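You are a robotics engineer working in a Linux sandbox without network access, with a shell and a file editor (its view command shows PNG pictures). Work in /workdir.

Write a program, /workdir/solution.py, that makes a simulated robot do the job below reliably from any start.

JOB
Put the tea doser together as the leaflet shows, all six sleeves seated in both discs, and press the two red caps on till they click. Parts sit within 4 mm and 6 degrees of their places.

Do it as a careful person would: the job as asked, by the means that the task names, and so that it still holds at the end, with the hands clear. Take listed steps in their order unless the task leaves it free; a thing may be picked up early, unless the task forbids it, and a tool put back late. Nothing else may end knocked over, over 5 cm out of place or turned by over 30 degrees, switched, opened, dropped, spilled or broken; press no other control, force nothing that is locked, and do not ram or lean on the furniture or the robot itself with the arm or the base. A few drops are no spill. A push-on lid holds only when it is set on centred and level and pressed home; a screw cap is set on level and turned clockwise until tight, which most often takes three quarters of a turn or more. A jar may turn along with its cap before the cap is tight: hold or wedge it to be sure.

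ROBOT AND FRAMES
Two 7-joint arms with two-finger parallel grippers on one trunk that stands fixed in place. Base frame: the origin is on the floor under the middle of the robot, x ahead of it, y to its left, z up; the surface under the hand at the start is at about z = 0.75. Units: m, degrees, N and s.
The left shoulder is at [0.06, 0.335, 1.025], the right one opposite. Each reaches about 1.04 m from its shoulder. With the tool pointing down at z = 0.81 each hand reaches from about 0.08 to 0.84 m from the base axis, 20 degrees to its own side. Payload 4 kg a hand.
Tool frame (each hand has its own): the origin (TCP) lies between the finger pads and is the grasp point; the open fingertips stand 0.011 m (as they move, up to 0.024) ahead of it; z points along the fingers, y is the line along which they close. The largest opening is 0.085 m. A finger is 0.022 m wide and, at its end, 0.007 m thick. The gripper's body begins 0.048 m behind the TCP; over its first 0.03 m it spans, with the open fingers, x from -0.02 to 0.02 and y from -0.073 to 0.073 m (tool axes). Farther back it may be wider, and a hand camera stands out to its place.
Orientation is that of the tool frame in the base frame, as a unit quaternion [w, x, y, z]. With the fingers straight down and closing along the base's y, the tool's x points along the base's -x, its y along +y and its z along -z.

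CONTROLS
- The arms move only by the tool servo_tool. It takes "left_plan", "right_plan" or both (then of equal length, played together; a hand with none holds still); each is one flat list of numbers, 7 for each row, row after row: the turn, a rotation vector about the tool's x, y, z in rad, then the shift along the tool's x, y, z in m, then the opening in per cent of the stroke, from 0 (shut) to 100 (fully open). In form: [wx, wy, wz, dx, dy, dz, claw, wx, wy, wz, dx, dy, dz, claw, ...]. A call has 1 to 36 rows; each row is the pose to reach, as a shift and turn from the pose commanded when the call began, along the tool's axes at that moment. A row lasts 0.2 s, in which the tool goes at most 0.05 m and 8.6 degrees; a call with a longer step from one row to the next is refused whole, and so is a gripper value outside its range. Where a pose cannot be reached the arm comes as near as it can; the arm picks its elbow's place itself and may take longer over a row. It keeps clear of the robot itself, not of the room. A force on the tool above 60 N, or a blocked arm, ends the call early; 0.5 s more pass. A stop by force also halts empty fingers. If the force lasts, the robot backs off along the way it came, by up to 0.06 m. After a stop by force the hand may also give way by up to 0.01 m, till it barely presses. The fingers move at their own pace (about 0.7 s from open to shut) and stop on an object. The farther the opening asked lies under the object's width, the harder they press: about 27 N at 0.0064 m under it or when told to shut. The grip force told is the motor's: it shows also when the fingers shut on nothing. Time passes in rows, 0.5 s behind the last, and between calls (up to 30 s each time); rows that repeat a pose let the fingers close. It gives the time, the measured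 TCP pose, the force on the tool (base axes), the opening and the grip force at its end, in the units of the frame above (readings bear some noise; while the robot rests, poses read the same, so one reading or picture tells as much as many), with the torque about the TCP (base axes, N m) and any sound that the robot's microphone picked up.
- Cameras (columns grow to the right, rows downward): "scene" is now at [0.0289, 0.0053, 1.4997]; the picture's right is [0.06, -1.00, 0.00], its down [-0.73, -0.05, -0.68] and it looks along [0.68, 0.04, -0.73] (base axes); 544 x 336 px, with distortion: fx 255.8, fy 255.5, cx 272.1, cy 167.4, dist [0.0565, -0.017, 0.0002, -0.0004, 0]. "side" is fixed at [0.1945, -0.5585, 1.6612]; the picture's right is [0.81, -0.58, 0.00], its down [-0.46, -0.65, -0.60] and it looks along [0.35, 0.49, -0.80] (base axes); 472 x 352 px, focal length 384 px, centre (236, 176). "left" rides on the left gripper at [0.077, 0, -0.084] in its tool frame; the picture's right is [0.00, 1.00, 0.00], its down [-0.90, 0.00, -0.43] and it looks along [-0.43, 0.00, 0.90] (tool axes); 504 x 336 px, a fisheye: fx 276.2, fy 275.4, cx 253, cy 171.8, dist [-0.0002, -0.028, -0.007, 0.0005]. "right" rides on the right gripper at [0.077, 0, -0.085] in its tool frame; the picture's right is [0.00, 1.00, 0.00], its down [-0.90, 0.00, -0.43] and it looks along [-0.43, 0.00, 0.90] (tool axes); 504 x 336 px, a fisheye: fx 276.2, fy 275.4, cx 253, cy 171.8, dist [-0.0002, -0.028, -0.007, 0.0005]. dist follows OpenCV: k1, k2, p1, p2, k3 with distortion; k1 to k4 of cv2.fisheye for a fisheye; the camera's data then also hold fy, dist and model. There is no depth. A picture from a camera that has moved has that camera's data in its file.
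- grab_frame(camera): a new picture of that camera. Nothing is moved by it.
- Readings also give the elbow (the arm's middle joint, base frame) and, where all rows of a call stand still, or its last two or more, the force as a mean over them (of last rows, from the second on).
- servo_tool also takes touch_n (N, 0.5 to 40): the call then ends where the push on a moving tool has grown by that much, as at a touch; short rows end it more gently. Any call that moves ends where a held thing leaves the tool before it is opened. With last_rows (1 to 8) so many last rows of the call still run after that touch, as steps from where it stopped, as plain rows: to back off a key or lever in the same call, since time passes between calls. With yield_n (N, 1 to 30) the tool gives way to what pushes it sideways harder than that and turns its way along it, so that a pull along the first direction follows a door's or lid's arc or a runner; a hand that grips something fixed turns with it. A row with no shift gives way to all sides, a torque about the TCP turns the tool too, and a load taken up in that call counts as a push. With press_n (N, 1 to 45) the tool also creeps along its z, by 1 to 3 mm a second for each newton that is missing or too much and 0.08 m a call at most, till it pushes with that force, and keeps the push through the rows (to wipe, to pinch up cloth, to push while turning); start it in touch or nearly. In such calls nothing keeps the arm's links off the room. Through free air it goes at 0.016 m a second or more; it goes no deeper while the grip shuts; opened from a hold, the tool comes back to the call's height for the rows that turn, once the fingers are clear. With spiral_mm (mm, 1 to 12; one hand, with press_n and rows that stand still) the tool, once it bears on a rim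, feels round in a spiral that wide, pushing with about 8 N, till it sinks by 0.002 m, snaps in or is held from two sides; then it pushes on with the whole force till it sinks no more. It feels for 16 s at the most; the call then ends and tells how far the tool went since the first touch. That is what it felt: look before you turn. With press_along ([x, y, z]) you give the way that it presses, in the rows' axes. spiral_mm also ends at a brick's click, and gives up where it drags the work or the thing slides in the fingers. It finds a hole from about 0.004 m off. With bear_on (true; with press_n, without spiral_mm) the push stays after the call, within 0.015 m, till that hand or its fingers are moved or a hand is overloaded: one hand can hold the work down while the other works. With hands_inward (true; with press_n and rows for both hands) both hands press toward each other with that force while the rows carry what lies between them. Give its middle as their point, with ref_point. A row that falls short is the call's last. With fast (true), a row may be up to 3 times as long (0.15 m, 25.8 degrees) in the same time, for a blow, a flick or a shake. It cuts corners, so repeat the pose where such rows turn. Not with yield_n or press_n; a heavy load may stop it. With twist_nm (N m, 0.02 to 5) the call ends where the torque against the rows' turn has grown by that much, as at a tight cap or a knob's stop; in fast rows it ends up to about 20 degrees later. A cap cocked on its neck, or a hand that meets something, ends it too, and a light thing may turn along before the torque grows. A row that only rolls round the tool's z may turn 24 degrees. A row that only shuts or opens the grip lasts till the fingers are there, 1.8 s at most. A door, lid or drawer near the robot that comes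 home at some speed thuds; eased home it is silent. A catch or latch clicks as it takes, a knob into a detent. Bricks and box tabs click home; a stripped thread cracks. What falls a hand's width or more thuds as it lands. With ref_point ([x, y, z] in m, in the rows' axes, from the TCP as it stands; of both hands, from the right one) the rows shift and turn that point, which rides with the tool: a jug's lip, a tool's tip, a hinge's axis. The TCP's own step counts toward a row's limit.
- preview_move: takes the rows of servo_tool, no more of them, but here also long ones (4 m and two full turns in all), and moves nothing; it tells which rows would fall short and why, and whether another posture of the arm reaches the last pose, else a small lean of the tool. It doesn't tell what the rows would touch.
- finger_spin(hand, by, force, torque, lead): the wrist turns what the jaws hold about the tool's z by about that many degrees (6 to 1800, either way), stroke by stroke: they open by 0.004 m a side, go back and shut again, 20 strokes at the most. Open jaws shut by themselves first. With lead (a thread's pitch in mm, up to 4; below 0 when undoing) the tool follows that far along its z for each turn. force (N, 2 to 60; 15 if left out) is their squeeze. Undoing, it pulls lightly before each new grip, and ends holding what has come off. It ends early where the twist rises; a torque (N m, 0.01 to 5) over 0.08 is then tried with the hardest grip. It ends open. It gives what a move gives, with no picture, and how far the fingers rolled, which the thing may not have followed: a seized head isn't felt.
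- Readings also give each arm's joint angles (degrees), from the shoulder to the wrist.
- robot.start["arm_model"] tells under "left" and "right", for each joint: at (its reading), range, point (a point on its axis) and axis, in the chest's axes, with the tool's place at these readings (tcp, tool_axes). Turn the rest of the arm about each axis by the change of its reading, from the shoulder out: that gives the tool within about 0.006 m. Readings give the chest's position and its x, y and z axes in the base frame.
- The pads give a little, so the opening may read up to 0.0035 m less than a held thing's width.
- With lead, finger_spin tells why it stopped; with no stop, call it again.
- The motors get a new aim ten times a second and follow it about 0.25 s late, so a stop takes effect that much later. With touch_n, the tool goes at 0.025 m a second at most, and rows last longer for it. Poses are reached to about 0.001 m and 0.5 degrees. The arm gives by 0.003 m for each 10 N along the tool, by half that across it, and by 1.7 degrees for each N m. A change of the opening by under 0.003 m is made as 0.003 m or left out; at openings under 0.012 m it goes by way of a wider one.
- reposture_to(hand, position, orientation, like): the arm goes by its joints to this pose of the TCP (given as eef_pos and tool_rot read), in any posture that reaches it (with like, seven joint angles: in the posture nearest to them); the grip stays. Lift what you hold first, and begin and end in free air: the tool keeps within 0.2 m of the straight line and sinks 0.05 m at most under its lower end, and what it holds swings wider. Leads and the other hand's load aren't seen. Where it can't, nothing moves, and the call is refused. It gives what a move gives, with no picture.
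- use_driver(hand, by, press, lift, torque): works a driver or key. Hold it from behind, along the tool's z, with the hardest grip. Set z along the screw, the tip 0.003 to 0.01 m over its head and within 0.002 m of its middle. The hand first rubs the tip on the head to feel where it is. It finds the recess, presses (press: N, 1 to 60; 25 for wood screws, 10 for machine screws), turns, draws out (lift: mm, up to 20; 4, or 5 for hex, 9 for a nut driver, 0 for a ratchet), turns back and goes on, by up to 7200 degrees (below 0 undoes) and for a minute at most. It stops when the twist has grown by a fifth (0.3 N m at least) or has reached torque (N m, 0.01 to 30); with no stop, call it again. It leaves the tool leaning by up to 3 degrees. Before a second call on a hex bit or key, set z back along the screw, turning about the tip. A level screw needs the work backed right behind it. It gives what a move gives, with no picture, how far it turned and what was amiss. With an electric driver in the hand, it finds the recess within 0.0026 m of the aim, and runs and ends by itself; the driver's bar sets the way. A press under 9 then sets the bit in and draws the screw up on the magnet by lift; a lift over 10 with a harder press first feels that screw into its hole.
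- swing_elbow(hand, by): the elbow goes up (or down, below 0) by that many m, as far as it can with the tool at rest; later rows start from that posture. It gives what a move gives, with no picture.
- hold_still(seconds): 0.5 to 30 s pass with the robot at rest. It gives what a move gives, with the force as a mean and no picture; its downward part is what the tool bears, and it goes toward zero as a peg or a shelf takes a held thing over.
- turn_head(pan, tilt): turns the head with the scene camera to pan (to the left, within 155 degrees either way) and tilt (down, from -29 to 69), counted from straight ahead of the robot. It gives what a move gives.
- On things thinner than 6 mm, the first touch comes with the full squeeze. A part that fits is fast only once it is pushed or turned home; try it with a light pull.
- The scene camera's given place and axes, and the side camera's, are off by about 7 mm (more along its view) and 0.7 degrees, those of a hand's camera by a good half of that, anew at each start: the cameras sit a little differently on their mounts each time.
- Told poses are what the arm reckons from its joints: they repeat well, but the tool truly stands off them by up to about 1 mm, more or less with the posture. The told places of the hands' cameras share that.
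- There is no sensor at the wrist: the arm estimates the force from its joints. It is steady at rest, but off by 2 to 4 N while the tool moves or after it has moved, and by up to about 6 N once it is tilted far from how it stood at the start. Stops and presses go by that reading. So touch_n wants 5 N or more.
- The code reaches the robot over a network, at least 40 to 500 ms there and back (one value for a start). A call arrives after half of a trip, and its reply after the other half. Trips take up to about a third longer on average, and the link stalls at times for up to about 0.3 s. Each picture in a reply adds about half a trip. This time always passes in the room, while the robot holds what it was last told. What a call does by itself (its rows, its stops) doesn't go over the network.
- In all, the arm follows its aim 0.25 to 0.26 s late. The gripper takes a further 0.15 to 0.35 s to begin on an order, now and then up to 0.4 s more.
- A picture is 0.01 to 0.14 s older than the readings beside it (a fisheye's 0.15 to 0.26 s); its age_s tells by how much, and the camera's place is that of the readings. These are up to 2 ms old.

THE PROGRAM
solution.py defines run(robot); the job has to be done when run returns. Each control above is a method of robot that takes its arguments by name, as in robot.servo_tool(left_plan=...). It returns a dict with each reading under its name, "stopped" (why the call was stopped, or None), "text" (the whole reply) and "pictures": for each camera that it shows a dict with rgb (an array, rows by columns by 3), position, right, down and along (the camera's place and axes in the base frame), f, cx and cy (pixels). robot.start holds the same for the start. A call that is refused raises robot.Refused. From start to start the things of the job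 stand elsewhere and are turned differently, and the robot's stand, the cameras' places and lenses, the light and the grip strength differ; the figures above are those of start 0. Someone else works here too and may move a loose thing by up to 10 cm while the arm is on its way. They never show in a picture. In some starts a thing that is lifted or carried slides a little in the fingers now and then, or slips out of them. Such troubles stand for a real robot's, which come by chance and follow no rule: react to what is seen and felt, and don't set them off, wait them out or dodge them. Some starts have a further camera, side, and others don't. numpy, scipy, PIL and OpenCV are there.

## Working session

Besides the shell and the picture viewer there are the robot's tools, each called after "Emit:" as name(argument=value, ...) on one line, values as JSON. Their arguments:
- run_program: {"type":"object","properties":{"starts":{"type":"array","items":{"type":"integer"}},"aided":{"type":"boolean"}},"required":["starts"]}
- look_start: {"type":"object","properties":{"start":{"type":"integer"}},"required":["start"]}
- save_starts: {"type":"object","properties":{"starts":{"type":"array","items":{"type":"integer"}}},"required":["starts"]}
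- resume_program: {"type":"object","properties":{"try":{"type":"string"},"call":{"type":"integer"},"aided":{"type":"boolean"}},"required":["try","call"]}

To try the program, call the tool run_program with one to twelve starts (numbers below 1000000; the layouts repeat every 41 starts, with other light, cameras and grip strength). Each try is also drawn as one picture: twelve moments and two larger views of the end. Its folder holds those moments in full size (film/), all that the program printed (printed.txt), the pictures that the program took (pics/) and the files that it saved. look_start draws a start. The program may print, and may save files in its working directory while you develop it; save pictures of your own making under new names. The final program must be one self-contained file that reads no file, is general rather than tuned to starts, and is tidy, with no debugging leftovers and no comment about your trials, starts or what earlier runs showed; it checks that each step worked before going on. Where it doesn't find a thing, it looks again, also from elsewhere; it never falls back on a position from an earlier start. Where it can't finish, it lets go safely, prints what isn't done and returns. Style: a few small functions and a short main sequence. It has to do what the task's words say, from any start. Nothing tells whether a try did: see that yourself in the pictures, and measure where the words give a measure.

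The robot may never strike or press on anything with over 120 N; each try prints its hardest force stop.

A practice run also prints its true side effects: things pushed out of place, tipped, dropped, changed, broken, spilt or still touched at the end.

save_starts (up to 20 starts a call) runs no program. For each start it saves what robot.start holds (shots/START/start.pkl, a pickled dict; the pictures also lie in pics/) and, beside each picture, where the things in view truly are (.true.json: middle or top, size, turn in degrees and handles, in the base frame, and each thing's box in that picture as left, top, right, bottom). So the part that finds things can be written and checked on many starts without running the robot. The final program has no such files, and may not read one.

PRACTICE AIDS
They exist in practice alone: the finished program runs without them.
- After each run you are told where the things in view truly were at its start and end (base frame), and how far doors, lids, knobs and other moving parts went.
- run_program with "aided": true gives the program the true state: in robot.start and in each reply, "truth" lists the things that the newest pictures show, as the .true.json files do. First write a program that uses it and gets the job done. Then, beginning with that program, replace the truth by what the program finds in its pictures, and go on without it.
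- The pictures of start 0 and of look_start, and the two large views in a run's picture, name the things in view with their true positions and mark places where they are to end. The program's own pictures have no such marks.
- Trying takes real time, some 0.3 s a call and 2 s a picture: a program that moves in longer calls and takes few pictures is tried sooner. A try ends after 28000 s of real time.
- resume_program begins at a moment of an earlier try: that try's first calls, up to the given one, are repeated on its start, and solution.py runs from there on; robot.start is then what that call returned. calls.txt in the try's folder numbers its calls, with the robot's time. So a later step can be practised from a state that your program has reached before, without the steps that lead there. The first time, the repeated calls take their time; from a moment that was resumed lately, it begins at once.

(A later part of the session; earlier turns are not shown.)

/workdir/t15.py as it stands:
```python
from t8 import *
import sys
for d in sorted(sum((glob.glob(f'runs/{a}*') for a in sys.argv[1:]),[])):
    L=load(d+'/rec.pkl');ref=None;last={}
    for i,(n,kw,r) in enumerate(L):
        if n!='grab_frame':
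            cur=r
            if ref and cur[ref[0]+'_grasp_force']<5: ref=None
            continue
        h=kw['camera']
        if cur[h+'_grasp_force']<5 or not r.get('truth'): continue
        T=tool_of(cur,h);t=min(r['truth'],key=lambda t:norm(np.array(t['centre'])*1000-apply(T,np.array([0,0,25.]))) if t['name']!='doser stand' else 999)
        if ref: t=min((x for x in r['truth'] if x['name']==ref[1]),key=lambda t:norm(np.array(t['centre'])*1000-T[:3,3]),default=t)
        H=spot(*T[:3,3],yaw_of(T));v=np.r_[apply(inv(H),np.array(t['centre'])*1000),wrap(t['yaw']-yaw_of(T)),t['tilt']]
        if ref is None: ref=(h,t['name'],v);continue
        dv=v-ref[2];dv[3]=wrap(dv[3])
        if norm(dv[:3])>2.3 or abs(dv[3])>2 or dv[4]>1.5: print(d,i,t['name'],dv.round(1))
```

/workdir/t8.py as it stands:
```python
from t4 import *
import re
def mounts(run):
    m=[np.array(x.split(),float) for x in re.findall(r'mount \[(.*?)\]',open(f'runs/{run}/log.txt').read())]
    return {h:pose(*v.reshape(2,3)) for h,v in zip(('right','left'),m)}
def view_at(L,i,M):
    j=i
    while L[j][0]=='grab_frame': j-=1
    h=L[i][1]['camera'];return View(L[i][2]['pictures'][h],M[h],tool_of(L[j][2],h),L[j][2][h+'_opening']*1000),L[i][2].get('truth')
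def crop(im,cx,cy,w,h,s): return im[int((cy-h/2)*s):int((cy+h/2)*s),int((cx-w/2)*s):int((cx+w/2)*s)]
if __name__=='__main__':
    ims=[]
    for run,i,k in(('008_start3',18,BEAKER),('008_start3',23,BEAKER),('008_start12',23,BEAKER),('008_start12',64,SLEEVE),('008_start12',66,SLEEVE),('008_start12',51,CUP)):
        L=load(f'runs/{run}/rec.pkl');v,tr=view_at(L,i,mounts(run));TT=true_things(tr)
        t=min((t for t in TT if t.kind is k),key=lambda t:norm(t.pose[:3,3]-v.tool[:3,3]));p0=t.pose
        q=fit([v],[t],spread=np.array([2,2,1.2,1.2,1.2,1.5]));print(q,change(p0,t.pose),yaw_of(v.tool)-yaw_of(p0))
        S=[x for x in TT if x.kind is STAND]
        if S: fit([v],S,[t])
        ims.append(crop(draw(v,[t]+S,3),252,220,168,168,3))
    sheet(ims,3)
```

Emit:
run_program(starts=[9,11,13,14,15,17,18,19,20,23], aided=true)

```text
start 9: the program ran to its end; ended at 490 s after 237 calls; force stops 0; side effects: none; picture: runs/022_start9/film.png
truly, at the start (base frame, m): doser stand middle [0.689, -0.021, 0.844], turned -2.0 degrees; cup disc middle [0.681, 0.182, 0.769], turned -72.0 degrees; cover disc middle [0.673, 0.336, 0.768], turned -72.0 degrees; dosing sleeve middle [0.567, 0.376, 0.774], turned -87.0 degrees; dosing sleeve middle [0.569, 0.327, 0.774], turned -87.0 degrees; dosing sleeve middle [0.572, 0.278, 0.774], turned -87.0 degrees; dosing sleeve middle [0.574, 0.229, 0.774], turned -87.0 degrees; dosing sleeve middle [0.577, 0.18, 0.774], turned -87.0 degrees; dosing sleeve middle [0.579, 0.132, 0.774], turned -87.0 degrees; spacer middle [0.609, -0.384, 0.777], turned -90.0 degrees; hopper bridge middle [0.609, -0.291, 0.77], turned -90.0 degrees; hopper middle [0.719, -0.268, 0.803], turned -90.0 degrees; hopper lid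 middle [0.719, -0.378, 0.768], turned -90.0 degrees; catch beaker middle [0.719, -0.476, 0.778], turned -90.0 degrees; retaining cap middle [0.609, -0.434, 0.762], turned -90.0 degrees; retaining cap middle [0.609, -0.484, 0.762], turned -90.0 degrees
truly, at the end (base frame, m): doser stand middle [0.673, -0.025, 0.844], turned -2.0 degrees; cup disc middle [0.656, -0.025, 0.859], turned -61.0 degrees; cover disc middle [0.673, 0.336, 0.768], turned -72.0 degrees; dosing sleeve middle [0.567, 0.376, 0.774], turned -87.0 degrees; dosing sleeve middle [0.569, 0.327, 0.774], turned -87.0 degrees; dosing sleeve middle [0.572, 0.278, 0.774], turned -87.0 degrees; dosing sleeve middle [0.608, 0.215, 0.767], turned -114.0 degrees; dosing sleeve middle [0.636, 0.012, 0.868], turned -65.0 degrees; dosing sleeve middle [0.615, -0.024, 0.868], turned -49.0 degrees; spacer middle [0.609, -0.384, 0.777], turned -90.0 degrees; hopper bridge middle [0.609, -0.291, 0.77], turned -90.0 degrees; hopper middle [0.719, -0.268, 0.803], turned -90.0 degrees; hopper lid middle [0.719, -0.378, 0.768], turned -90.0 degrees; catch beaker middle [0.757, -0.027, 0.786], turned -81.0 degrees; retaining cap middle [0.609, -0.434, 0.762], turned -90.0 degrees; retaining cap middle [0.609, -0.484, 0.762], turned -90.0 degrees
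Trouble: the left arm was held up: stopped in row 5 (left hand): the held thing left the tool; the commanded pose is now the measured one
Trouble: the left arm was held up: it fell short
Trouble: the left arm was held up: it fell short
Trouble: the left arm was held up: it fell short
Trouble: the left arm was held up: it fell short
Not done: sleeve, sleeve, sleeve, sleeve, cover disc, spacer, bridge, cap, cap, hopper, lid

start 11: the program ran to its end; ended at 594 s after 321 calls; force stops 0; side effects: none; picture: runs/022_start11/film.png
truly, at the start (base frame, m): doser stand middle [0.616, 0.102, 0.844], turned -89.0 degrees; cup disc middle [0.574, 0.323, 0.769], turned -72.0 degrees; cover disc middle [0.566, 0.477, 0.768], turned -72.0 degrees; dosing sleeve middle [0.46, 0.517, 0.774], turned -87.0 degrees; dosing sleeve middle [0.463, 0.468, 0.774], turned -87.0 degrees; dosing sleeve middle [0.465, 0.419, 0.774], turned -87.0 degrees; dosing sleeve middle [0.467, 0.37, 0.774], turned -87.0 degrees; dosing sleeve middle [0.47, 0.321, 0.774], turned -87.0 degrees; dosing sleeve middle [0.472, 0.272, 0.774], turned -87.0 degrees; spacer middle [0.485, -0.241, 0.777], turned -81.0 degrees; hopper bridge middle [0.471, -0.15, 0.77], turned -81.0 degrees; hopper middle [0.576, -0.11, 0.803], turned -81.0 degrees; hopper lid middle [0.593, -0.218, 0.768], turned -81.0 degrees; catch beaker middle [0.608, -0.315, 0.778], turned -81.0 degrees; retaining cap middle [0.493, -0.291, 0.762], turned -81.0 degrees; retaining cap middle [0.501, -0.34, 0.762], turned -81.0 degrees
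truly, at the end (base frame, m): doser stand middle [0.616, 0.102, 0.844], turned -89.0 degrees; cup disc middle [0.616, 0.117, 0.859], turned -27.0 degrees; cover disc middle [0.616, 0.117, 0.896], turned -85.0 degrees; dosing sleeve middle [0.619, 0.075, 0.868], turned -173.0 degrees; dosing sleeve middle [0.581, 0.094, 0.868], turned -155.0 degrees; dosing sleeve middle [0.654, 0.098, 0.868], turned 170.0 degrees; dosing sleeve middle [0.579, 0.136, 0.868], turned -13.0 degrees; dosing sleeve middle [0.651, 0.14, 0.868], turned 10.0 degrees; dosing sleeve middle [0.613, 0.159, 0.868], turned -123.0 degrees; spacer middle [0.615, 0.202, 0.894], turned 16.0 degrees; hopper bridge middle [0.615, 0.16, 0.921], turned -89.0 degrees; hopper middle [0.615, 0.16, 0.942], turned -61.0 degrees; hopper lid middle [0.616, 0.159, 0.998], turned -64.0 degrees; catch beaker middle [0.618, 0.018, 0.786], turned 0.0 degrees; retaining cap middle [0.615, 0.202, 0.934], turned -109.0 degrees; retaining cap middle [0.616, 0.118, 0.934], turned 25.0 degrees
Trouble: the lid is not where it was
The tea doser is put together.

start 13: the program ran to its end; ended at 541 s after 293 calls; force stops 0; side effects: none; picture: runs/022_start13/film.png
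truly, at the start (base frame, m): doser stand middle [0.612, 0.038, 0.844], turned -91.0 degrees; cup disc middle [0.577, 0.292, 0.769], turned -70.0 degrees; cover disc middle [0.563, 0.446, 0.768], turned -70.0 degrees; dosing sleeve middle [0.455, 0.481, 0.774], turned -85.0 degrees; dosing sleeve middle [0.46, 0.433, 0.774], turned -85.0 degrees; dosing sleeve middle [0.464, 0.384, 0.774], turned -85.0 degrees; dosing sleeve middle [0.469, 0.335, 0.774], turned -85.0 degrees; dosing sleeve middle [0.473, 0.286, 0.774], turned -85.0 degrees; dosing sleeve middle [0.478, 0.237, 0.774], turned -85.0 degrees; spacer middle [0.521, -0.311, 0.777], turned -90.0 degrees; hopper bridge middle [0.522, -0.218, 0.77], turned -90.0 degrees; hopper middle [0.632, -0.196, 0.803], turned -90.0 degrees; hopper lid middle [0.631, -0.306, 0.768], turned -90.0 degrees; catch beaker middle [0.631, -0.404, 0.778], turned -90.0 degrees; retaining cap middle [0.521, -0.361, 0.762], turned -90.0 degrees; retaining cap middle [0.521, -0.411, 0.762], turned -90.0 degrees
truly, at the end (base frame, m): doser stand middle [0.612, 0.038, 0.844], turned -91.0 degrees; cup disc middle [0.613, 0.054, 0.859], turned -32.0 degrees; cover disc middle [0.613, 0.054, 0.896], turned -92.0 degrees; dosing sleeve middle [0.611, 0.011, 0.868], turned -162.0 degrees; dosing sleeve middle [0.576, 0.034, 0.868], turned -167.0 degrees; dosing sleeve middle [0.649, 0.032, 0.868], turned 173.0 degrees; dosing sleeve middle [0.577, 0.077, 0.868], turned -153.0 degrees; dosing sleeve middle [0.651, 0.074, 0.868], turned -38.0 degrees; dosing sleeve middle [0.614, 0.096, 0.868], turned -132.0 degrees; spacer middle [0.614, 0.138, 0.894], turned -6.0 degrees; hopper bridge middle [0.613, 0.096, 0.921], turned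 -90.0 degrees; hopper middle [0.613, 0.096, 0.942], turned -66.0 degrees; hopper lid middle [0.612, 0.096, 0.998], turned -56.0 degrees; catch beaker middle [0.611, -0.046, 0.786], turned -6.0 degrees; retaining cap middle [0.614, 0.138, 0.934], turned -84.0 degrees; retaining cap middle [0.613, 0.054, 0.934], turned -50.0 degrees
The tea doser is put together.

start 14: the program ran to its end; ended at 861 s after 392 calls; force stops 0; side effects: none; picture: runs/022_start14/film.png
truly, at the start (base frame, m): doser stand middle [0.712, -0.041, 0.844], turned -90.0 degrees; cup disc middle [0.679, 0.173, 0.769], turned -75.0 degrees; cover disc middle [0.679, 0.327, 0.768], turned -75.0 degrees; dosing sleeve middle [0.575, 0.372, 0.774], turned -90.0 degrees; dosing sleeve middle [0.575, 0.323, 0.774], turned -90.0 degrees; dosing sleeve middle [0.575, 0.274, 0.774], turned -90.0 degrees; dosing sleeve middle [0.575, 0.225, 0.774], turned -90.0 degrees; dosing sleeve middle [0.575, 0.176, 0.774], turned -90.0 degrees; dosing sleeve middle [0.575, 0.127, 0.774], turned -90.0 degrees; spacer middle [0.576, -0.365, 0.777], turned -93.0 degrees; hopper bridge middle [0.58, -0.272, 0.77], turned -93.0 degrees; hopper middle [0.691, -0.254, 0.803], turned -93.0 degrees; hopper lid middle [0.686, -0.364, 0.768], turned -93.0 degrees; catch beaker middle [0.682, -0.462, 0.778], turned -93.0 degrees; retaining cap middle [0.574, -0.415, 0.762], turned -93.0 degrees; retaining cap middle [0.571, -0.465, 0.762], turned -93.0 degrees
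truly, at the end (base frame, m): doser stand middle [0.666, -0.042, 0.844], turned -91.0 degrees; cup disc middle [0.667, -0.026, 0.859], turned -89.0 degrees; cover disc middle [0.666, -0.025, 0.896], turned -90.0 degrees; dosing sleeve middle [0.667, -0.068, 0.868], turned -38.0 degrees; dosing sleeve middle [0.63, -0.047, 0.868], turned -97.0 degrees; dosing sleeve middle [0.703, -0.047, 0.868], turned -130.0 degrees; dosing sleeve middle [0.63, -0.005, 0.868], turned -98.0 degrees; dosing sleeve middle [0.703, -0.005, 0.868], turned -176.0 degrees; dosing sleeve middle [0.667, 0.017, 0.868], turned -125.0 degrees; spacer middle [0.669, 0.058, 0.894], turned -75.0 degrees; hopper bridge middle [0.668, 0.016, 0.921], turned -91.0 degrees; hopper middle [0.668, 0.017, 0.942], turned -69.0 degrees; hopper lid middle [0.668, 0.016, 0.998], turned -59.0 degrees; catch beaker middle [0.664, -0.126, 0.786], turned -9.0 degrees; retaining cap middle [0.668, 0.058, 0.934], turned -67.0 degrees; retaining cap middle [0.667, -0.026, 0.934], turned -46.0 degrees
The tea doser is put together.

start 15: the program ran to its end; ended at 603 s after 297 calls; force stops 0; side effects: none; picture: runs/022_start15/film.png
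truly, at the start (base frame, m): doser stand middle [0.689, -0.011, 0.844], turned 178.0 degrees; cup disc middle [0.721, 0.202, 0.769], turned -79.0 degrees; cover disc middle [0.732, 0.356, 0.768], turned -79.0 degrees; dosing sleeve middle [0.632, 0.409, 0.774], turned -94.0 degrees; dosing sleeve middle [0.628, 0.36, 0.774], turned -94.0 degrees; dosing sleeve middle [0.625, 0.311, 0.774], turned -94.0 degrees; dosing sleeve middle [0.621, 0.262, 0.774], turned -94.0 degrees; dosing sleeve middle [0.617, 0.214, 0.774], turned -94.0 degrees; dosing sleeve middle [0.613, 0.165, 0.774], turned -94.0 degrees; spacer middle [0.616, -0.372, 0.777], turned -89.0 degrees; hopper bridge middle [0.615, -0.279, 0.77], turned -89.0 degrees; hopper middle [0.724, -0.253, 0.803], turned -89.0 degrees; hopper lid middle [0.726, -0.363, 0.768], turned -89.0 degrees; catch beaker middle [0.728, -0.461, 0.778], turned -89.0 degrees; retaining cap middle [0.617, -0.422, 0.762], turned -89.0 degrees; retaining cap middle [0.618, -0.472, 0.762], turned -89.0 degrees
truly, at the end (base frame, m): doser stand middle [0.689, -0.011, 0.844], turned 178.0 degrees; cup disc middle [0.705, -0.011, 0.859], turned -122.0 degrees; cover disc middle [0.705, -0.012, 0.896], turned -122.0 degrees; dosing sleeve middle [0.662, -0.01, 0.868], turned -132.0 degrees; dosing sleeve middle [0.685, 0.026, 0.868], turned -128.0 degrees; dosing sleeve middle [0.683, -0.048, 0.868], turned -112.0 degrees; dosing sleeve middle [0.728, 0.024, 0.868], turned -157.0 degrees; dosing sleeve middle [0.725, -0.049, 0.868], turned -74.0 degrees; dosing sleeve middle [0.747, -0.013, 0.868], turned 160.0 degrees; spacer middle [0.789, -0.014, 0.894], turned -44.0 degrees; hopper bridge middle [0.748, -0.013, 0.921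], turned 178.0 degrees; hopper middle [0.748, -0.013, 0.942], turned -71.0 degrees; hopper lid middle [0.748, -0.012, 0.998], turned -67.0 degrees; catch beaker middle [0.605, -0.009, 0.786], turned -72.0 degrees; retaining cap middle [0.789, -0.014, 0.934], turned -56.0 degrees; retaining cap middle [0.705, -0.012, 0.934], turned -56.0 degrees
The tea doser is put together.

start 17: the program ran to its end; ended at 842 s after 452 calls; force stops 0; side effects: none; picture: runs/022_start17/film.png
truly, at the start (base frame, m): doser stand middle [0.708, 0.042, 0.844], turned -93.0 degrees; cup disc middle [0.712, 0.282, 0.769], turned -76.0 degrees; cover disc middle [0.716, 0.436, 0.768], turned -76.0 degrees; dosing sleeve middle [0.613, 0.484, 0.774], turned -91.0 degrees; dosing sleeve middle [0.612, 0.435, 0.774], turned -91.0 degrees; dosing sleeve middle [0.611, 0.386, 0.774], turned -91.0 degrees; dosing sleeve middle [0.609, 0.337, 0.774], turned -91.0 degrees; dosing sleeve middle [0.608, 0.288, 0.774], turned -91.0 degrees; dosing sleeve middle [0.607, 0.239, 0.774], turned -91.0 degrees; spacer middle [0.622, -0.302, 0.777], turned -88.0 degrees; hopper bridge middle [0.618, -0.209, 0.77], turned -88.0 degrees; hopper middle [0.727, -0.182, 0.803], turned -88.0 degrees; hopper lid middle [0.732, -0.292, 0.768], turned -88.0 degrees; catch beaker middle [0.736, -0.389, 0.778], turned -88.0 degrees; retaining cap middle [0.624, -0.352, 0.762], turned -88.0 degrees; retaining cap middle [0.626, -0.402, 0.762], turned -88.0 degrees
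truly, at the end (base frame, m): doser stand middle [0.708, 0.042, 0.844], turned -93.0 degrees; cup disc middle [0.709, 0.058, 0.859], turned -92.0 degrees; cover disc middle [0.708, 0.059, 0.896], turned -92.0 degrees; dosing sleeve middle [0.707, 0.016, 0.868], turned -92.0 degrees; dosing sleeve middle [0.672, 0.038, 0.868], turned -84.0 degrees; dosing sleeve middle [0.745, 0.036, 0.868], turned -142.0 degrees; dosing sleeve middle [0.673, 0.081, 0.868], turned -97.0 degrees; dosing sleeve middle [0.746, 0.079, 0.868], turned -175.0 degrees; dosing sleeve middle [0.71, 0.101, 0.868], turned -174.0 degrees; spacer middle [0.713, 0.142, 0.894], turned -27.0 degrees; hopper bridge middle [0.711, 0.1, 0.921], turned -93.0 degrees; hopper middle [0.702, -0.188, 0.792], turned -82.0 degrees; hopper lid middle [0.732, -0.291, 0.768], turned -88.0 degrees; catch beaker middle [0.703, -0.042, 0.786], turned -10.0 degrees; retaining cap middle [0.713, 0.142, 0.934], turned -32.0 degrees; retaining cap middle [0.709, 0.058, 0.934], turned -55.0 degrees
Trouble: the sleeve is not where it was
Trouble: the hopper does not go into its place
Trouble: the hopper meets nothing to stand on
Trouble: the right arm was held up: it fell short
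Trouble: the right arm was held up: it fell short
Trouble: the right arm was held up: it fell short
Trouble: the right arm was held up: it fell short
Not done: hopper, lid

start 18: the program ran to its end; ended at 607 s after 324 calls; force stops 0; side effects: none; picture: runs/022_start18/film.png
truly, at the start (base frame, m): doser stand middle [0.685, -0.05, 0.844], turned 137.0 degrees; cup disc middle [0.73, 0.197, 0.769], turned -74.0 degrees; cover disc middle [0.727, 0.351, 0.768], turned -74.0 degrees; dosing sleeve middle [0.622, 0.394, 0.774], turned -89.0 degrees; dosing sleeve middle [0.623, 0.345, 0.774], turned -89.0 degrees; dosing sleeve middle [0.624, 0.296, 0.774], turned -89.0 degrees; dosing sleeve middle [0.625, 0.247, 0.774], turned -89.0 degrees; dosing sleeve middle [0.626, 0.198, 0.774], turned -89.0 degrees; dosing sleeve middle [0.627, 0.149, 0.774], turned -89.0 degrees; spacer middle [0.647, -0.404, 0.777], turned -92.0 degrees; hopper bridge middle [0.651, -0.311, 0.77], turned -92.0 degrees; hopper middle [0.761, -0.292, 0.803], turned -92.0 degrees; hopper lid middle [0.757, -0.402, 0.768], turned -92.0 degrees; catch beaker middle [0.754, -0.5, 0.778], turned -92.0 degrees; retaining cap middle [0.645, -0.454, 0.762], turned -92.0 degrees; retaining cap middle [0.643, -0.504, 0.762], turned -92.0 degrees
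truly, at the end (base frame, m): doser stand middle [0.652, -0.009, 0.844], turned 133.0 degrees; cup disc middle [0.664, -0.021, 0.859], turned -107.0 degrees; cover disc middle [0.663, -0.021, 0.896], turned -106.0 degrees; dosing sleeve middle [0.635, 0.01, 0.868], turned -117.0 degrees; dosing sleeve middle [0.676, 0.02, 0.868], turned -166.0 degrees; dosing sleeve middle [0.623, -0.031, 0.868], turned -122.0 degrees; dosing sleeve middle [0.705, -0.011, 0.868], turned 168.0 degrees; dosing sleeve middle [0.652, -0.061, 0.868], turned -93.0 degrees; dosing sleeve middle [0.693, -0.052, 0.868], turned -82.0 degrees; spacer middle [0.72, -0.082, 0.894], turned -64.0 degrees; hopper bridge middle [0.691, -0.051, 0.921], turned 133.0 degrees; hopper middle [0.69, -0.051, 0.942], turned -75.0 degrees; hopper lid middle [0.69, -0.051, 0.998], turned -64.0 degrees; catch beaker middle [0.595, 0.053, 0.786], turned -110.0 degrees; retaining cap middle [0.72, -0.082, 0.934], turned -59.0 degrees; retaining cap middle [0.663, -0.02, 0.934], turned -34.0 degrees
The tea doser is put together.

start 19: the program ran to its end; ended at 663 s after 292 calls; force stops 0; side effects: none; picture: runs/022_start19/film.png
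truly, at the start (base frame, m): doser stand middle [0.649, 0.076, 0.844], turned 166.0 degrees; cup disc middle [0.67, 0.316, 0.769], turned -76.0 degrees; cover disc middle [0.673, 0.47, 0.768], turned -76.0 degrees; dosing sleeve middle [0.569, 0.518, 0.774], turned -91.0 degrees; dosing sleeve middle [0.568, 0.469, 0.774], turned -91.0 degrees; dosing sleeve middle [0.568, 0.42, 0.774], turned -91.0 degrees; dosing sleeve middle [0.567, 0.371, 0.774], turned -91.0 degrees; dosing sleeve middle [0.566, 0.322, 0.774], turned -91.0 degrees; dosing sleeve middle [0.565, 0.273, 0.774], turned -91.0 degrees; spacer middle [0.589, -0.216, 0.777], turned -101.0 degrees; hopper bridge middle [0.607, -0.125, 0.77], turned -101.0 degrees; hopper middle [0.72, -0.124, 0.803], turned -101.0 degrees; hopper lid middle [0.698, -0.232, 0.768], turned -101.0 degrees; catch beaker middle [0.678, -0.328, 0.778], turned -101.0 degrees; retaining cap middle [0.579, -0.265, 0.762], turned -101.0 degrees; retaining cap middle [0.569, -0.314, 0.762], turned -101.0 degrees
truly, at the end (base frame, m): doser stand middle [0.649, 0.076, 0.844], turned 166.0 degrees; cup disc middle [0.665, 0.072, 0.859], turned -74.0 degrees; cover disc middle [0.665, 0.073, 0.896], turned -134.0 degrees; dosing sleeve middle [0.624, 0.082, 0.868], turned -154.0 degrees; dosing sleeve middle [0.653, 0.113, 0.868], turned -130.0 degrees; dosing sleeve middle [0.636, 0.042, 0.868], turned -90.0 degrees; dosing sleeve middle [0.695, 0.103, 0.868], turned 152.0 degrees; dosing sleeve middle [0.677, 0.032, 0.868], turned -1.0 degrees; dosing sleeve middle [0.707, 0.062, 0.868], turned -111.0 degrees; spacer middle [0.746, 0.053, 0.894], turned -55.0 degrees; hopper bridge middle [0.706, 0.063, 0.921], turned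 166.0 degrees; hopper middle [0.705, 0.063, 0.942], turned -90.0 degrees; hopper lid middle [0.706, 0.063, 0.998], turned -80.0 degrees; catch beaker middle [0.567, 0.096, 0.786], turned -105.0 degrees; retaining cap middle [0.746, 0.053, 0.934], turned -115.0 degrees; retaining cap middle [0.665, 0.073, 0.934], turned -44.0 degrees
The tea doser is put together.

start 20: the program ran to its end; ended at 582 s after 306 calls; force stops 0; side effects: none; picture: runs/022_start20/film.png
truly, at the start (base frame, m): doser stand middle [0.667, -0.054, 0.844], turned -85.0 degrees; cup disc middle [0.626, 0.186, 0.769], turned -70.0 degrees; cover disc middle [0.612, 0.34, 0.768], turned -70.0 degrees; dosing sleeve middle [0.504, 0.376, 0.774], turned -85.0 degrees; dosing sleeve middle [0.508, 0.327, 0.774], turned -85.0 degrees; dosing sleeve middle [0.513, 0.278, 0.774], turned -85.0 degrees; dosing sleeve middle [0.517, 0.229, 0.774], turned -85.0 degrees; dosing sleeve middle [0.522, 0.18, 0.774], turned -85.0 degrees; dosing sleeve middle [0.526, 0.132, 0.774], turned -85.0 degrees; spacer middle [0.559, -0.393, 0.777], turned -85.0 degrees; hopper bridge middle [0.552, -0.301, 0.77], turned -85.0 degrees; hopper middle [0.659, -0.269, 0.803], turned -85.0 degrees; hopper lid middle [0.668, -0.378, 0.768], turned -85.0 degrees; catch beaker middle [0.676, -0.476, 0.778], turned -85.0 degrees; retaining cap middle [0.563, -0.443, 0.762], turned -85.0 degrees; retaining cap middle [0.567, -0.493, 0.762], turned -85.0 degrees
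truly, at the end (base frame, m): doser stand middle [0.659, -0.046, 0.844], turned -83.0 degrees; cup disc middle [0.657, -0.03, 0.859], turned -81.0 degrees; cover disc middle [0.656, -0.03, 0.896], turned -83.0 degrees; dosing sleeve middle [0.663, -0.072, 0.868], turned -11.0 degrees; dosing sleeve middle [0.624, -0.056, 0.868], turned -26.0 degrees; dosing sleeve middle [0.696, -0.045, 0.868], turned -69.0 degrees; dosing sleeve middle [0.618, -0.014, 0.868], turned -22.0 degrees; dosing sleeve middle [0.689, -0.004, 0.868], turned -85.0 degrees; dosing sleeve middle [0.65, 0.012, 0.868], turned -117.0 degrees; spacer middle [0.646, 0.053, 0.894], turned -15.0 degrees; hopper bridge middle [0.651, 0.012, 0.921], turned -83.0 degrees; hopper middle [0.651, 0.012, 0.942], turned -59.0 degrees; hopper lid middle [0.651, 0.012, 0.998], turned -48.0 degrees; catch beaker middle [0.669, -0.13, 0.786], turned 16.0 degrees; retaining cap middle [0.646, 0.053, 0.934], turned -44.0 degrees; retaining cap middle [0.657, -0.03, 0.934], turned -50.0 degrees
The tea doser is put together.

start 23: the program ran to its end; ended at 560 s after 294 calls; force stops 0; side effects: none; picture: runs/022_start23/film.png
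truly, at the start (base frame, m): doser stand middle [0.675, 0.082, 0.844], turned -174.0 degrees; cup disc middle [0.676, 0.294, 0.769], turned -77.0 degrees; cover disc middle [0.682, 0.448, 0.768], turned -77.0 degrees; dosing sleeve middle [0.58, 0.498, 0.774], turned -92.0 degrees; dosing sleeve middle [0.578, 0.449, 0.774], turned -92.0 degrees; dosing sleeve middle [0.576, 0.4, 0.774], turned -92.0 degrees; dosing sleeve middle [0.574, 0.351, 0.774], turned -92.0 degrees; dosing sleeve middle [0.572, 0.302, 0.774], turned -92.0 degrees; dosing sleeve middle [0.57, 0.253, 0.774], turned -92.0 degrees; spacer middle [0.583, -0.223, 0.777], turned -99.0 degrees; hopper bridge middle [0.598, -0.131, 0.77], turned -99.0 degrees; hopper middle [0.71, -0.126, 0.803], turned -99.0 degrees; hopper lid middle [0.693, -0.234, 0.768], turned -99.0 degrees; catch beaker middle [0.678, -0.331, 0.778], turned -99.0 degrees; retaining cap middle [0.575, -0.272, 0.762], turned -99.0 degrees; retaining cap middle [0.568, -0.322, 0.762], turned -99.0 degrees
truly, at the end (base frame, m): doser stand middle [0.675, 0.082, 0.844], turned -174.0 degrees; cup disc middle [0.691, 0.083, 0.859], turned -112.0 degrees; cover disc middle [0.691, 0.084, 0.896], turned -113.0 degrees; dosing sleeve middle [0.649, 0.078, 0.868], turned -124.0 degrees; dosing sleeve middle [0.665, 0.117, 0.868], turned -116.0 degrees; dosing sleeve middle [0.675, 0.045, 0.868], turned -95.0 degrees; dosing sleeve middle [0.706, 0.123, 0.868], turned -160.0 degrees; dosing sleeve middle [0.717, 0.05, 0.868], turned -140.0 degrees; dosing sleeve middle [0.732, 0.089, 0.868], turned -95.0 degrees; spacer middle [0.774, 0.092, 0.894], turned -121.0 degrees; hopper bridge middle [0.732, 0.089, 0.921], turned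 -174.0 degrees; hopper middle [0.732, 0.089, 0.942], turned -88.0 degrees; hopper lid middle [0.731, 0.089, 0.998], turned -77.0 degrees; catch beaker middle [0.591, 0.073, 0.786], turned -83.0 degrees; retaining cap middle [0.774, 0.093, 0.934], turned -113.0 degrees; retaining cap middle [0.691, 0.084, 0.934], turned -43.0 degrees
The tea doser is put together.
```

```bash
cd /workdir; python t15.py 022; awk '/STEP hopper/{f=1} f' runs/022_start17/log.txt | grep -E -v 'gain' | sed -E 's/ +/ /g; s/\["stopped.*//' | cut -c1-170 | head -60
```

```text
runs/022_start11 207 hopper bridge [ 0.2  0.6 -1.7 -0.   3. ]
runs/022_start11 222 retaining cap [-1.5  1.2 -0.7 -1.1 11. ]
runs/022_start11 224 retaining cap [-2.   1.2 -0.3 -1.1 11. ]
runs/022_start11 228 retaining cap [-2.   1.5 -0.5 -3.   5. ]
runs/022_start11 270 hopper [-0.7  0.4 -0.7  4.   1. ]
runs/022_start11 272 hopper [ 0.8  0.5 -6.4  4.2  5. ]
runs/022_start11 275 hopper [-1.4  0.2 -5.4  3.7  2. ]
runs/022_start11 279 hopper [-2.1  0.1 -5.7  3.7  2. ]
runs/022_start14 163 dosing sleeve [ 1.1 -0.  -2.8  0.   0. ]
runs/022_start14 344 retaining cap [ 0.6  0.7 -1.5  2.5  2. ]
runs/022_start14 346 retaining cap [ 0.7 -0.  -1.4  2.5  2. ]
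runs/022_start15 87 dosing sleeve [-0.1  0.9 -0.9  2.3  1. ]
runs/022_start15 194 spacer [-1.6 -0.9  0.6 -2.1  1. ]
runs/022_start15 207 hopper bridge [ 1.8 -0.2 -0.4  0.1  3. ]
runs/022_start15 228 retaining cap [-0.3  0.5  0.4  0.5  2. ]
runs/022_start17 305 hopper [-6.6  0.2  2.4  1.7 10. ]
runs/022_start17 321 hopper [-14.9  -0.2   7.1   2.8  26. ]
runs/022_start17 327 hopper [-19.5   0.4  11.6   4.   36. ]
runs/022_start9 36 catch beaker [ 0.1 -0.9 -4.   0.8  1. ]
runs/022_start9 39 catch beaker [-1.3 -0.9 -4.7  0.7  0. ]
STEP hopper tilt 35 headings 15 32
 servo right 13 {} at [ 726.9 -182.5 900.8] miss [ 0.8 0.8 -0.6 0.1 0.1 -0. ] F [-3.2 -0.8 -1.5] open 85.1 t=519.0 
 [pic 274 ]
 TRUTH retaining cap (0.709, 0.058, 0.934) -55.0 0 [0.926, 0.943]
 servo right 3 {} at [ 726.5 -182.6 885.5] miss [-0.1 0.4 -0.9 0.2 0.1 -0. ] F [-2.2 -2.2 -0.6] open 85.1 t=520.3 
 servo right 9 {'touch_n': 10} at [ 726.8 -182.7 845.3] miss [ 0. 0.4 -0.3 0.1 0.1 -0. ] F [-2.2 -2.2 0.9] open 85.1 t=522.6 
 servo right 4 {} at [ 726.8 -182.5 845.7] miss [ 0.3 0.3 -0.6 0.1 0.1 -0. ] F [-2.1 -2. 0.9] open 78.8 t=524.4 
 [pic 278 ]
 TRUTH hopper (0.728, -0.182, 0.803) -88.0 0 [0.754, 0.852]
 servo right 18 {} at [ 636.4 54.3 1066.1] miss [ 0.3 -0.3 1. -0.2 0.1 -0. ] F [-1.1 -1.8 -1.6] open 78.8 t=528.7 
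 [pic 280 ]
 TRUTH hopper (0.637, 0.055, 1.023) -71.0 0 [0.974, 1.072]
 TRUTH hopper lid (0.732, -0.291, 0.768) -88.0 0 [0.754, 0.782]
 held [-0.1 0.1 0. 0. 0.1 -0. ]
 servo right 5 {} at [ 710.6 99.4 1036.1] miss [ 0.1 0.1 0.8 0. 0. -0.2] F [-0.7 -1.2 -0.5] open 78.8 t=530.4 
 [pic 282 ]
 TRUTH hopper (0.711, 0.1, 0.994) -71.0 0 [0.945, 1.043]
 held [-0. -0.2 0. -0.1 0. 0. ]
 servo right 3 {} at [ 710.4 99.4 1036.4] miss [ 0.2 0. 0.4 -0.3 -0. 0.2] F [-0.6 -1.5 -0.2] open 78.8 t=531.9 
 servo right 3 {'touch_n': 10} at [ 710.6 99.9 1023. ] miss [ 0.2 -0.3 0.9 -0.2 -0. 0.1] F [-1. -1.8 -1.4] open 78.8 t=533.0 
 [pic 285 ]
 TRUTH hopper (0.711, 0.101, 0.981) -71.0 0 [0.932, 1.03]
 held [ 0.1 -0.2 0. -0.1 -0. -0. ]
 servo right 3 {} at [ 709.9 100.9 1021. ] miss [ 0.4 -0.2 -0.1 -0. 0.1 0.2] F [-1.1 -1.5 -1.7] open 78.8 t=534.4 
 servo right 23 {'touch_n': 10} at [ 710.3 101. 1016.5] miss [ 30.4 -0.3 -41.9 0.1 0.5 0.1] F [-2.3 -1.7 0.5] open 78.8 TOUCH t=536.5 
 down 0 [ 1.4 0.7 31.9 0.3 -0.5 -0.1]
 servo right 3 {} at [ 710. 100.6 1024.5] miss [-0.4 0.2 -0.3 -0.1 -0.7 -0.1] F [-1.4 -1.8 -2. ] open 78.8 t=537.6 
 [pic 289 ]
 TRUTH hopper (0.71, 0.101, 0.982) -69.0 1 [0.932, 1.031]
 held [-0.2 -0. 0. -0. 0.1 0. ]
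 servo right 3 {} at [ 708.4 99.6 1019. ] miss [-0.6 0.4 0.1 0.1 -0.1 -0.1] F [-0.6 -1.6 -1.3] open 78.8 t=539.0 
 servo right 22 {'touch_n': 10} at [ 708.8 100. 1016.2] miss [ 30.1 -0.1 -42. -0.1 -0.1 0. ] F [-0.3 -1. 0.1] open 78.8 TOUCH t=540.9 
 down 1 [ 0. -0.3 31.6 -0.1 0.1 -0. ]
 servo right 3 {} at [ 708.9 100.6 1018.6] miss [-0.9 -0.5 0.1 -0.1 -0.1 0. ] F [ 0. -0.9 0. ] open 78.8 t=542.0 
 servo right 22 {'touch_n': 10} at [ 709.4 100.4 1015.8] miss [ 29.5 -0.2 -42. 0.1 -0.1 0. ] F [-1.3 -0.9 1.2] open 78.8 TOUCH t=544.1 
 down 2 [ 0.7 0. 31.2 0. 0.1 -0. ]
 servo right 3 {} at [ 708.2 101.5 1018.3] miss [-0.7 -0.4 0.1 0.1 -0.1 0. ] F [-1.4 -0.9 0. ] open 78.8 t=545.2 
 servo right 22 {'touch_n': 10} at [ 709.1 101.7 1015.7] miss [ 30. -0.3 -41.5 0. -0.1 0. ] F [-1.4 -0.5 1.6] open 78.8 TOUCH t=547.2 
 down 3 [ 0.8 1.4 31.1 0. 0.1 -0. ]
 servo right 3 {} at [ 707.2 100.5 1018.6] miss [-0.5 0.2 -0.3 0.1 -0.1 0. ] F [-0.2 -0.2 0.6] open 78.8 t=548.3 
 servo right 22 {'touch_n': 10} at [ 707.6 101.4 1015.9] miss [ 30. -0.7 -41.6 -0.1 0.5 -0.1] F [-1.9 -0.5 1.3] open 78.4 TOUCH t=550.3 
 down 4 [ 0.2 1.5 31.3 0. -0.5 -0. ]
 servo right 3 {} at [ 706.8 99.1 1018.2] miss [-1.1 0.2 0.1 -0. -0.6 -0.1] F [-1.3 -1.6 0.1] open 78.4 t=551.4 
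 servo right 22 {'touch_n': 10} at [ 707.3 99.7 1015.9] miss [ 29.8 -0.3 -41.9 -0.1 -0.1 -0.2] F [-2.1 -1.9 2.2] open 78.4 TOUCH t=553.3 
 down 5 [-1.7 -0.4 31.3 -0.2 0.2 0.2]
 servo right 3 {} at [ 708.3 98.4 1018.5] miss [-0.4 0.4 0.2 -0.2 -0.3 -0.2] F [-1.8 -2. 1. ] open 78.4 t=554.5 
 servo right 22 {'touch_n': 10} at [ 708.5 98.8 1015.5] miss [ 29.6 -0.1 -41.5 -0.1 0. -0.1] F [-0.8 -1.4 2.3] open 78.4 TOUCH t=556.5 
 down 6 [-0.5 -1.6 30.9 -0.2 0. 0. ]
 servo right 3 {} at [ 709.3 98.8 1018. ] miss [-0.7 0.3 0.1 -0.2 -0.1 -0.1] F [-0.2 -1.2 0.9] open 78.4 t=557.7 
 servo right 22 {'touch_n': 10} at [ 710. 98.8 1015.2] miss [ 29.5 0.4 -41.2 0.2 0.1 0.2] F [ 0.7 -1.5 0.7] open 78.4 TOUCH t=559.8 
 down 7 [ 0.9 -1.3 30.6 0.3 -0. -0. ]
 servo right 3 {} at [ 709.6 98.6 1022.3] miss [-0.9 -0. 0.5 -0.2 -0.3 -0. ] F [-0.9 -1.7 -0.7] open 78.4 t=561.0 
 [pic 305 ]
 TRUTH hopper (0.705, 0.096, 0.982) -68.0 10 [0.925, 1.038]
 held [-0.5 0.6 0. -0. 0. 0. ]
 servo right 3 {} at [ 712.2 100.1 1018.4] miss [-0.2 -0.3 -0.4 -0. -0.2 0.2] F [-0.6 -0.9 -1.3] open 78.4 t=562.3 
 servo right 22 {'touch_n': 10} at [ 712.8 100.4 1014.4] miss [ 29.1 -0.4 -40.3 -0.2 0.1 0.1] F [-0.5 -1.8 -0.6] open 78.4 TOUCH t=564.4 
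 down 8 [ 2.9 0.2 29.8 -0.1 -0. -0.2]
 servo right 3 {} at [ 711.1 101. 1017.2] miss [-0.6 0.1 -0.2 0.3 -0.4 -0.2] F [ 0.3 -1.5 -1.7] open 78.4 t=565.6 
 servo right 22 {'touch_n': 10} at [ 712.2 100.8 1014.2] miss [ 29. 0.6 -40.3 0.2 -0. -0.2] F [-1.4 -2.3 -0.7] open 78.4 TOUCH t=567.7 
```

```bash
cd /workdir && grep -n -B8 -A22 'left the tool' runs/022_start9/log.txt | sed -E 's/ +/ /g' | cut -c1-260 | head -48
```

```text
169-STEP sleeve tilt 20 headings 10 -7
170- servo left 14 {} at [571. 228.4 859.8] miss [ 0.2 0.2 -0.3 0.4 0. 0.4] F [-1.9 0.9 -1.6] open 37.9 t=233.6 
171- [pic 110 ]
172- servo left 3 {} at [569.9 228.7 844.6] miss [-0.9 -0.2 -0.5 -0.2 -0. 0.2] F [-1.4 1.1 0. ] open 37.9 t=234.8 
173- servo left 9 {'touch_n': 10} at [570.7 229.3 804.7] miss [ 0.2 -0.6 -0.2 -0.1 -0. 0.1] F [-0.8 0.3 0.7] open 37.9 t=237.2 
174- servo left 4 {} at [570.6 229.2 804.8] miss [ 0.2 -0.6 -0.3 -0. 0. 0.2] F [-0.7 0.6 0.6] open 25.6 t=239.4 
175- [pic 114 ]
176- TRUTH dosing sleeve (0.574, 0.23, 0.774) -87.0 0 [0.754, 0.794]
177: servo left 18 {} at [570.6 228.8 960.7] miss [ -66.4 -279. 29.4 5.9 -0.4 -16.1] F [-0.7 0.1 -1. ] open 19.6 STOP stopped in row 5 (left hand): the held thing left the tool; the commanded pose is now the measured one t=241.1 ['stopped in row 5 (left hand):
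178:TROUBLE the left arm was held up: stopped in row 5 (left hand): the held thing left the tool; the commanded pose is now the measured one
179- servo left 4 {} at [570.2 228.4 960.5] miss [-0.5 0.3 0. -0.1 0.1 -0. ] F [-1. 0.8 -1. ] open 32.4 t=242.6 
180- servo left 3 {} at [570.3 228.5 991.3] miss [-0.2 0.2 -0.4 -0.1 0.1 -0. ] F [-1.5 0.3 -2.4] open 32.4 t=243.8 
181- servo left 5 {} at [ 600.1 209.9 1070. ] miss [ 0.1 0.1 0. 0. -0.1 -0. ] F [-1.8 -0.2 -1.5] open 85.2 t=245.3 
182- [pic 119 ]
183- TRUTH dosing sleeve (0.608, 0.215, 0.767) -114.0 90 [0.751, 0.783]
184- servo left 11 {} at [603.4 398.8 991.1] miss [ 0. 0.3 -0.1 0. 0. 0.2] F [-1. 2.5 -1.6] open 85.2 t=248.6 
185- [pic 121 ]
186- servo left 16 {} at [ 650.6 341.9 1003.2] miss [-0.3 0.7 -0.4 -0.1 0.3 -0.1] F [-1.4 1.4 -1.3] open 85.2 t=252.4 
187- [pic 123 ]
188- servo left 11 {} at [522.3 335.7 990.8] miss [ 1. -0.2 0. -0.1 -0.3 -0.1] F [-1.7 1.3 -2.3] open 85.2 t=256.1 
189- [pic 125 ]
190- servo left 14 {} at [ 582.1 0.7 1062. ] miss [ 2.6 -1.2 -0.7 -0.1 -0.5 -0.3] F [-1.7 0.9 -0.8] open 85.2 t=260.2 
191- [pic 127 ]
192- missing ['sleeve']
193- servo left 9 {} at [484. 203.7 990.9] miss [-0. -0.7 0.1 -0. 0.4 0.1] F [-1.4 2.9 -1.5] open 85.2 t=270.6 
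194- [pic 129 ]
195- servo left 16 {} at [ 530.5 147.9 1002.1] miss [ 0.4 -0.4 1. -0.2 0. 0.2] F [-2.3 1.5 0. ] open 85.2 t=274.4 
196- [pic 131 ]
197- servo left 11 {} at [401.7 140.1 990. ] miss [ 0.2 -0.1 0.4 0.3 -0.1 -0. ] F [-2.3 0.8 0.4] open 85.2 t=277.3 
198- [pic 133 ]
199- missing ['sleeve']
200- servo left 14 {} at [524.2 443.1 989.9] miss [-0.1 -0.5 1.3 -0.3 0. -0.2] F [-1.6 0.9 -2.5] open 85.2 t=283.2 
```

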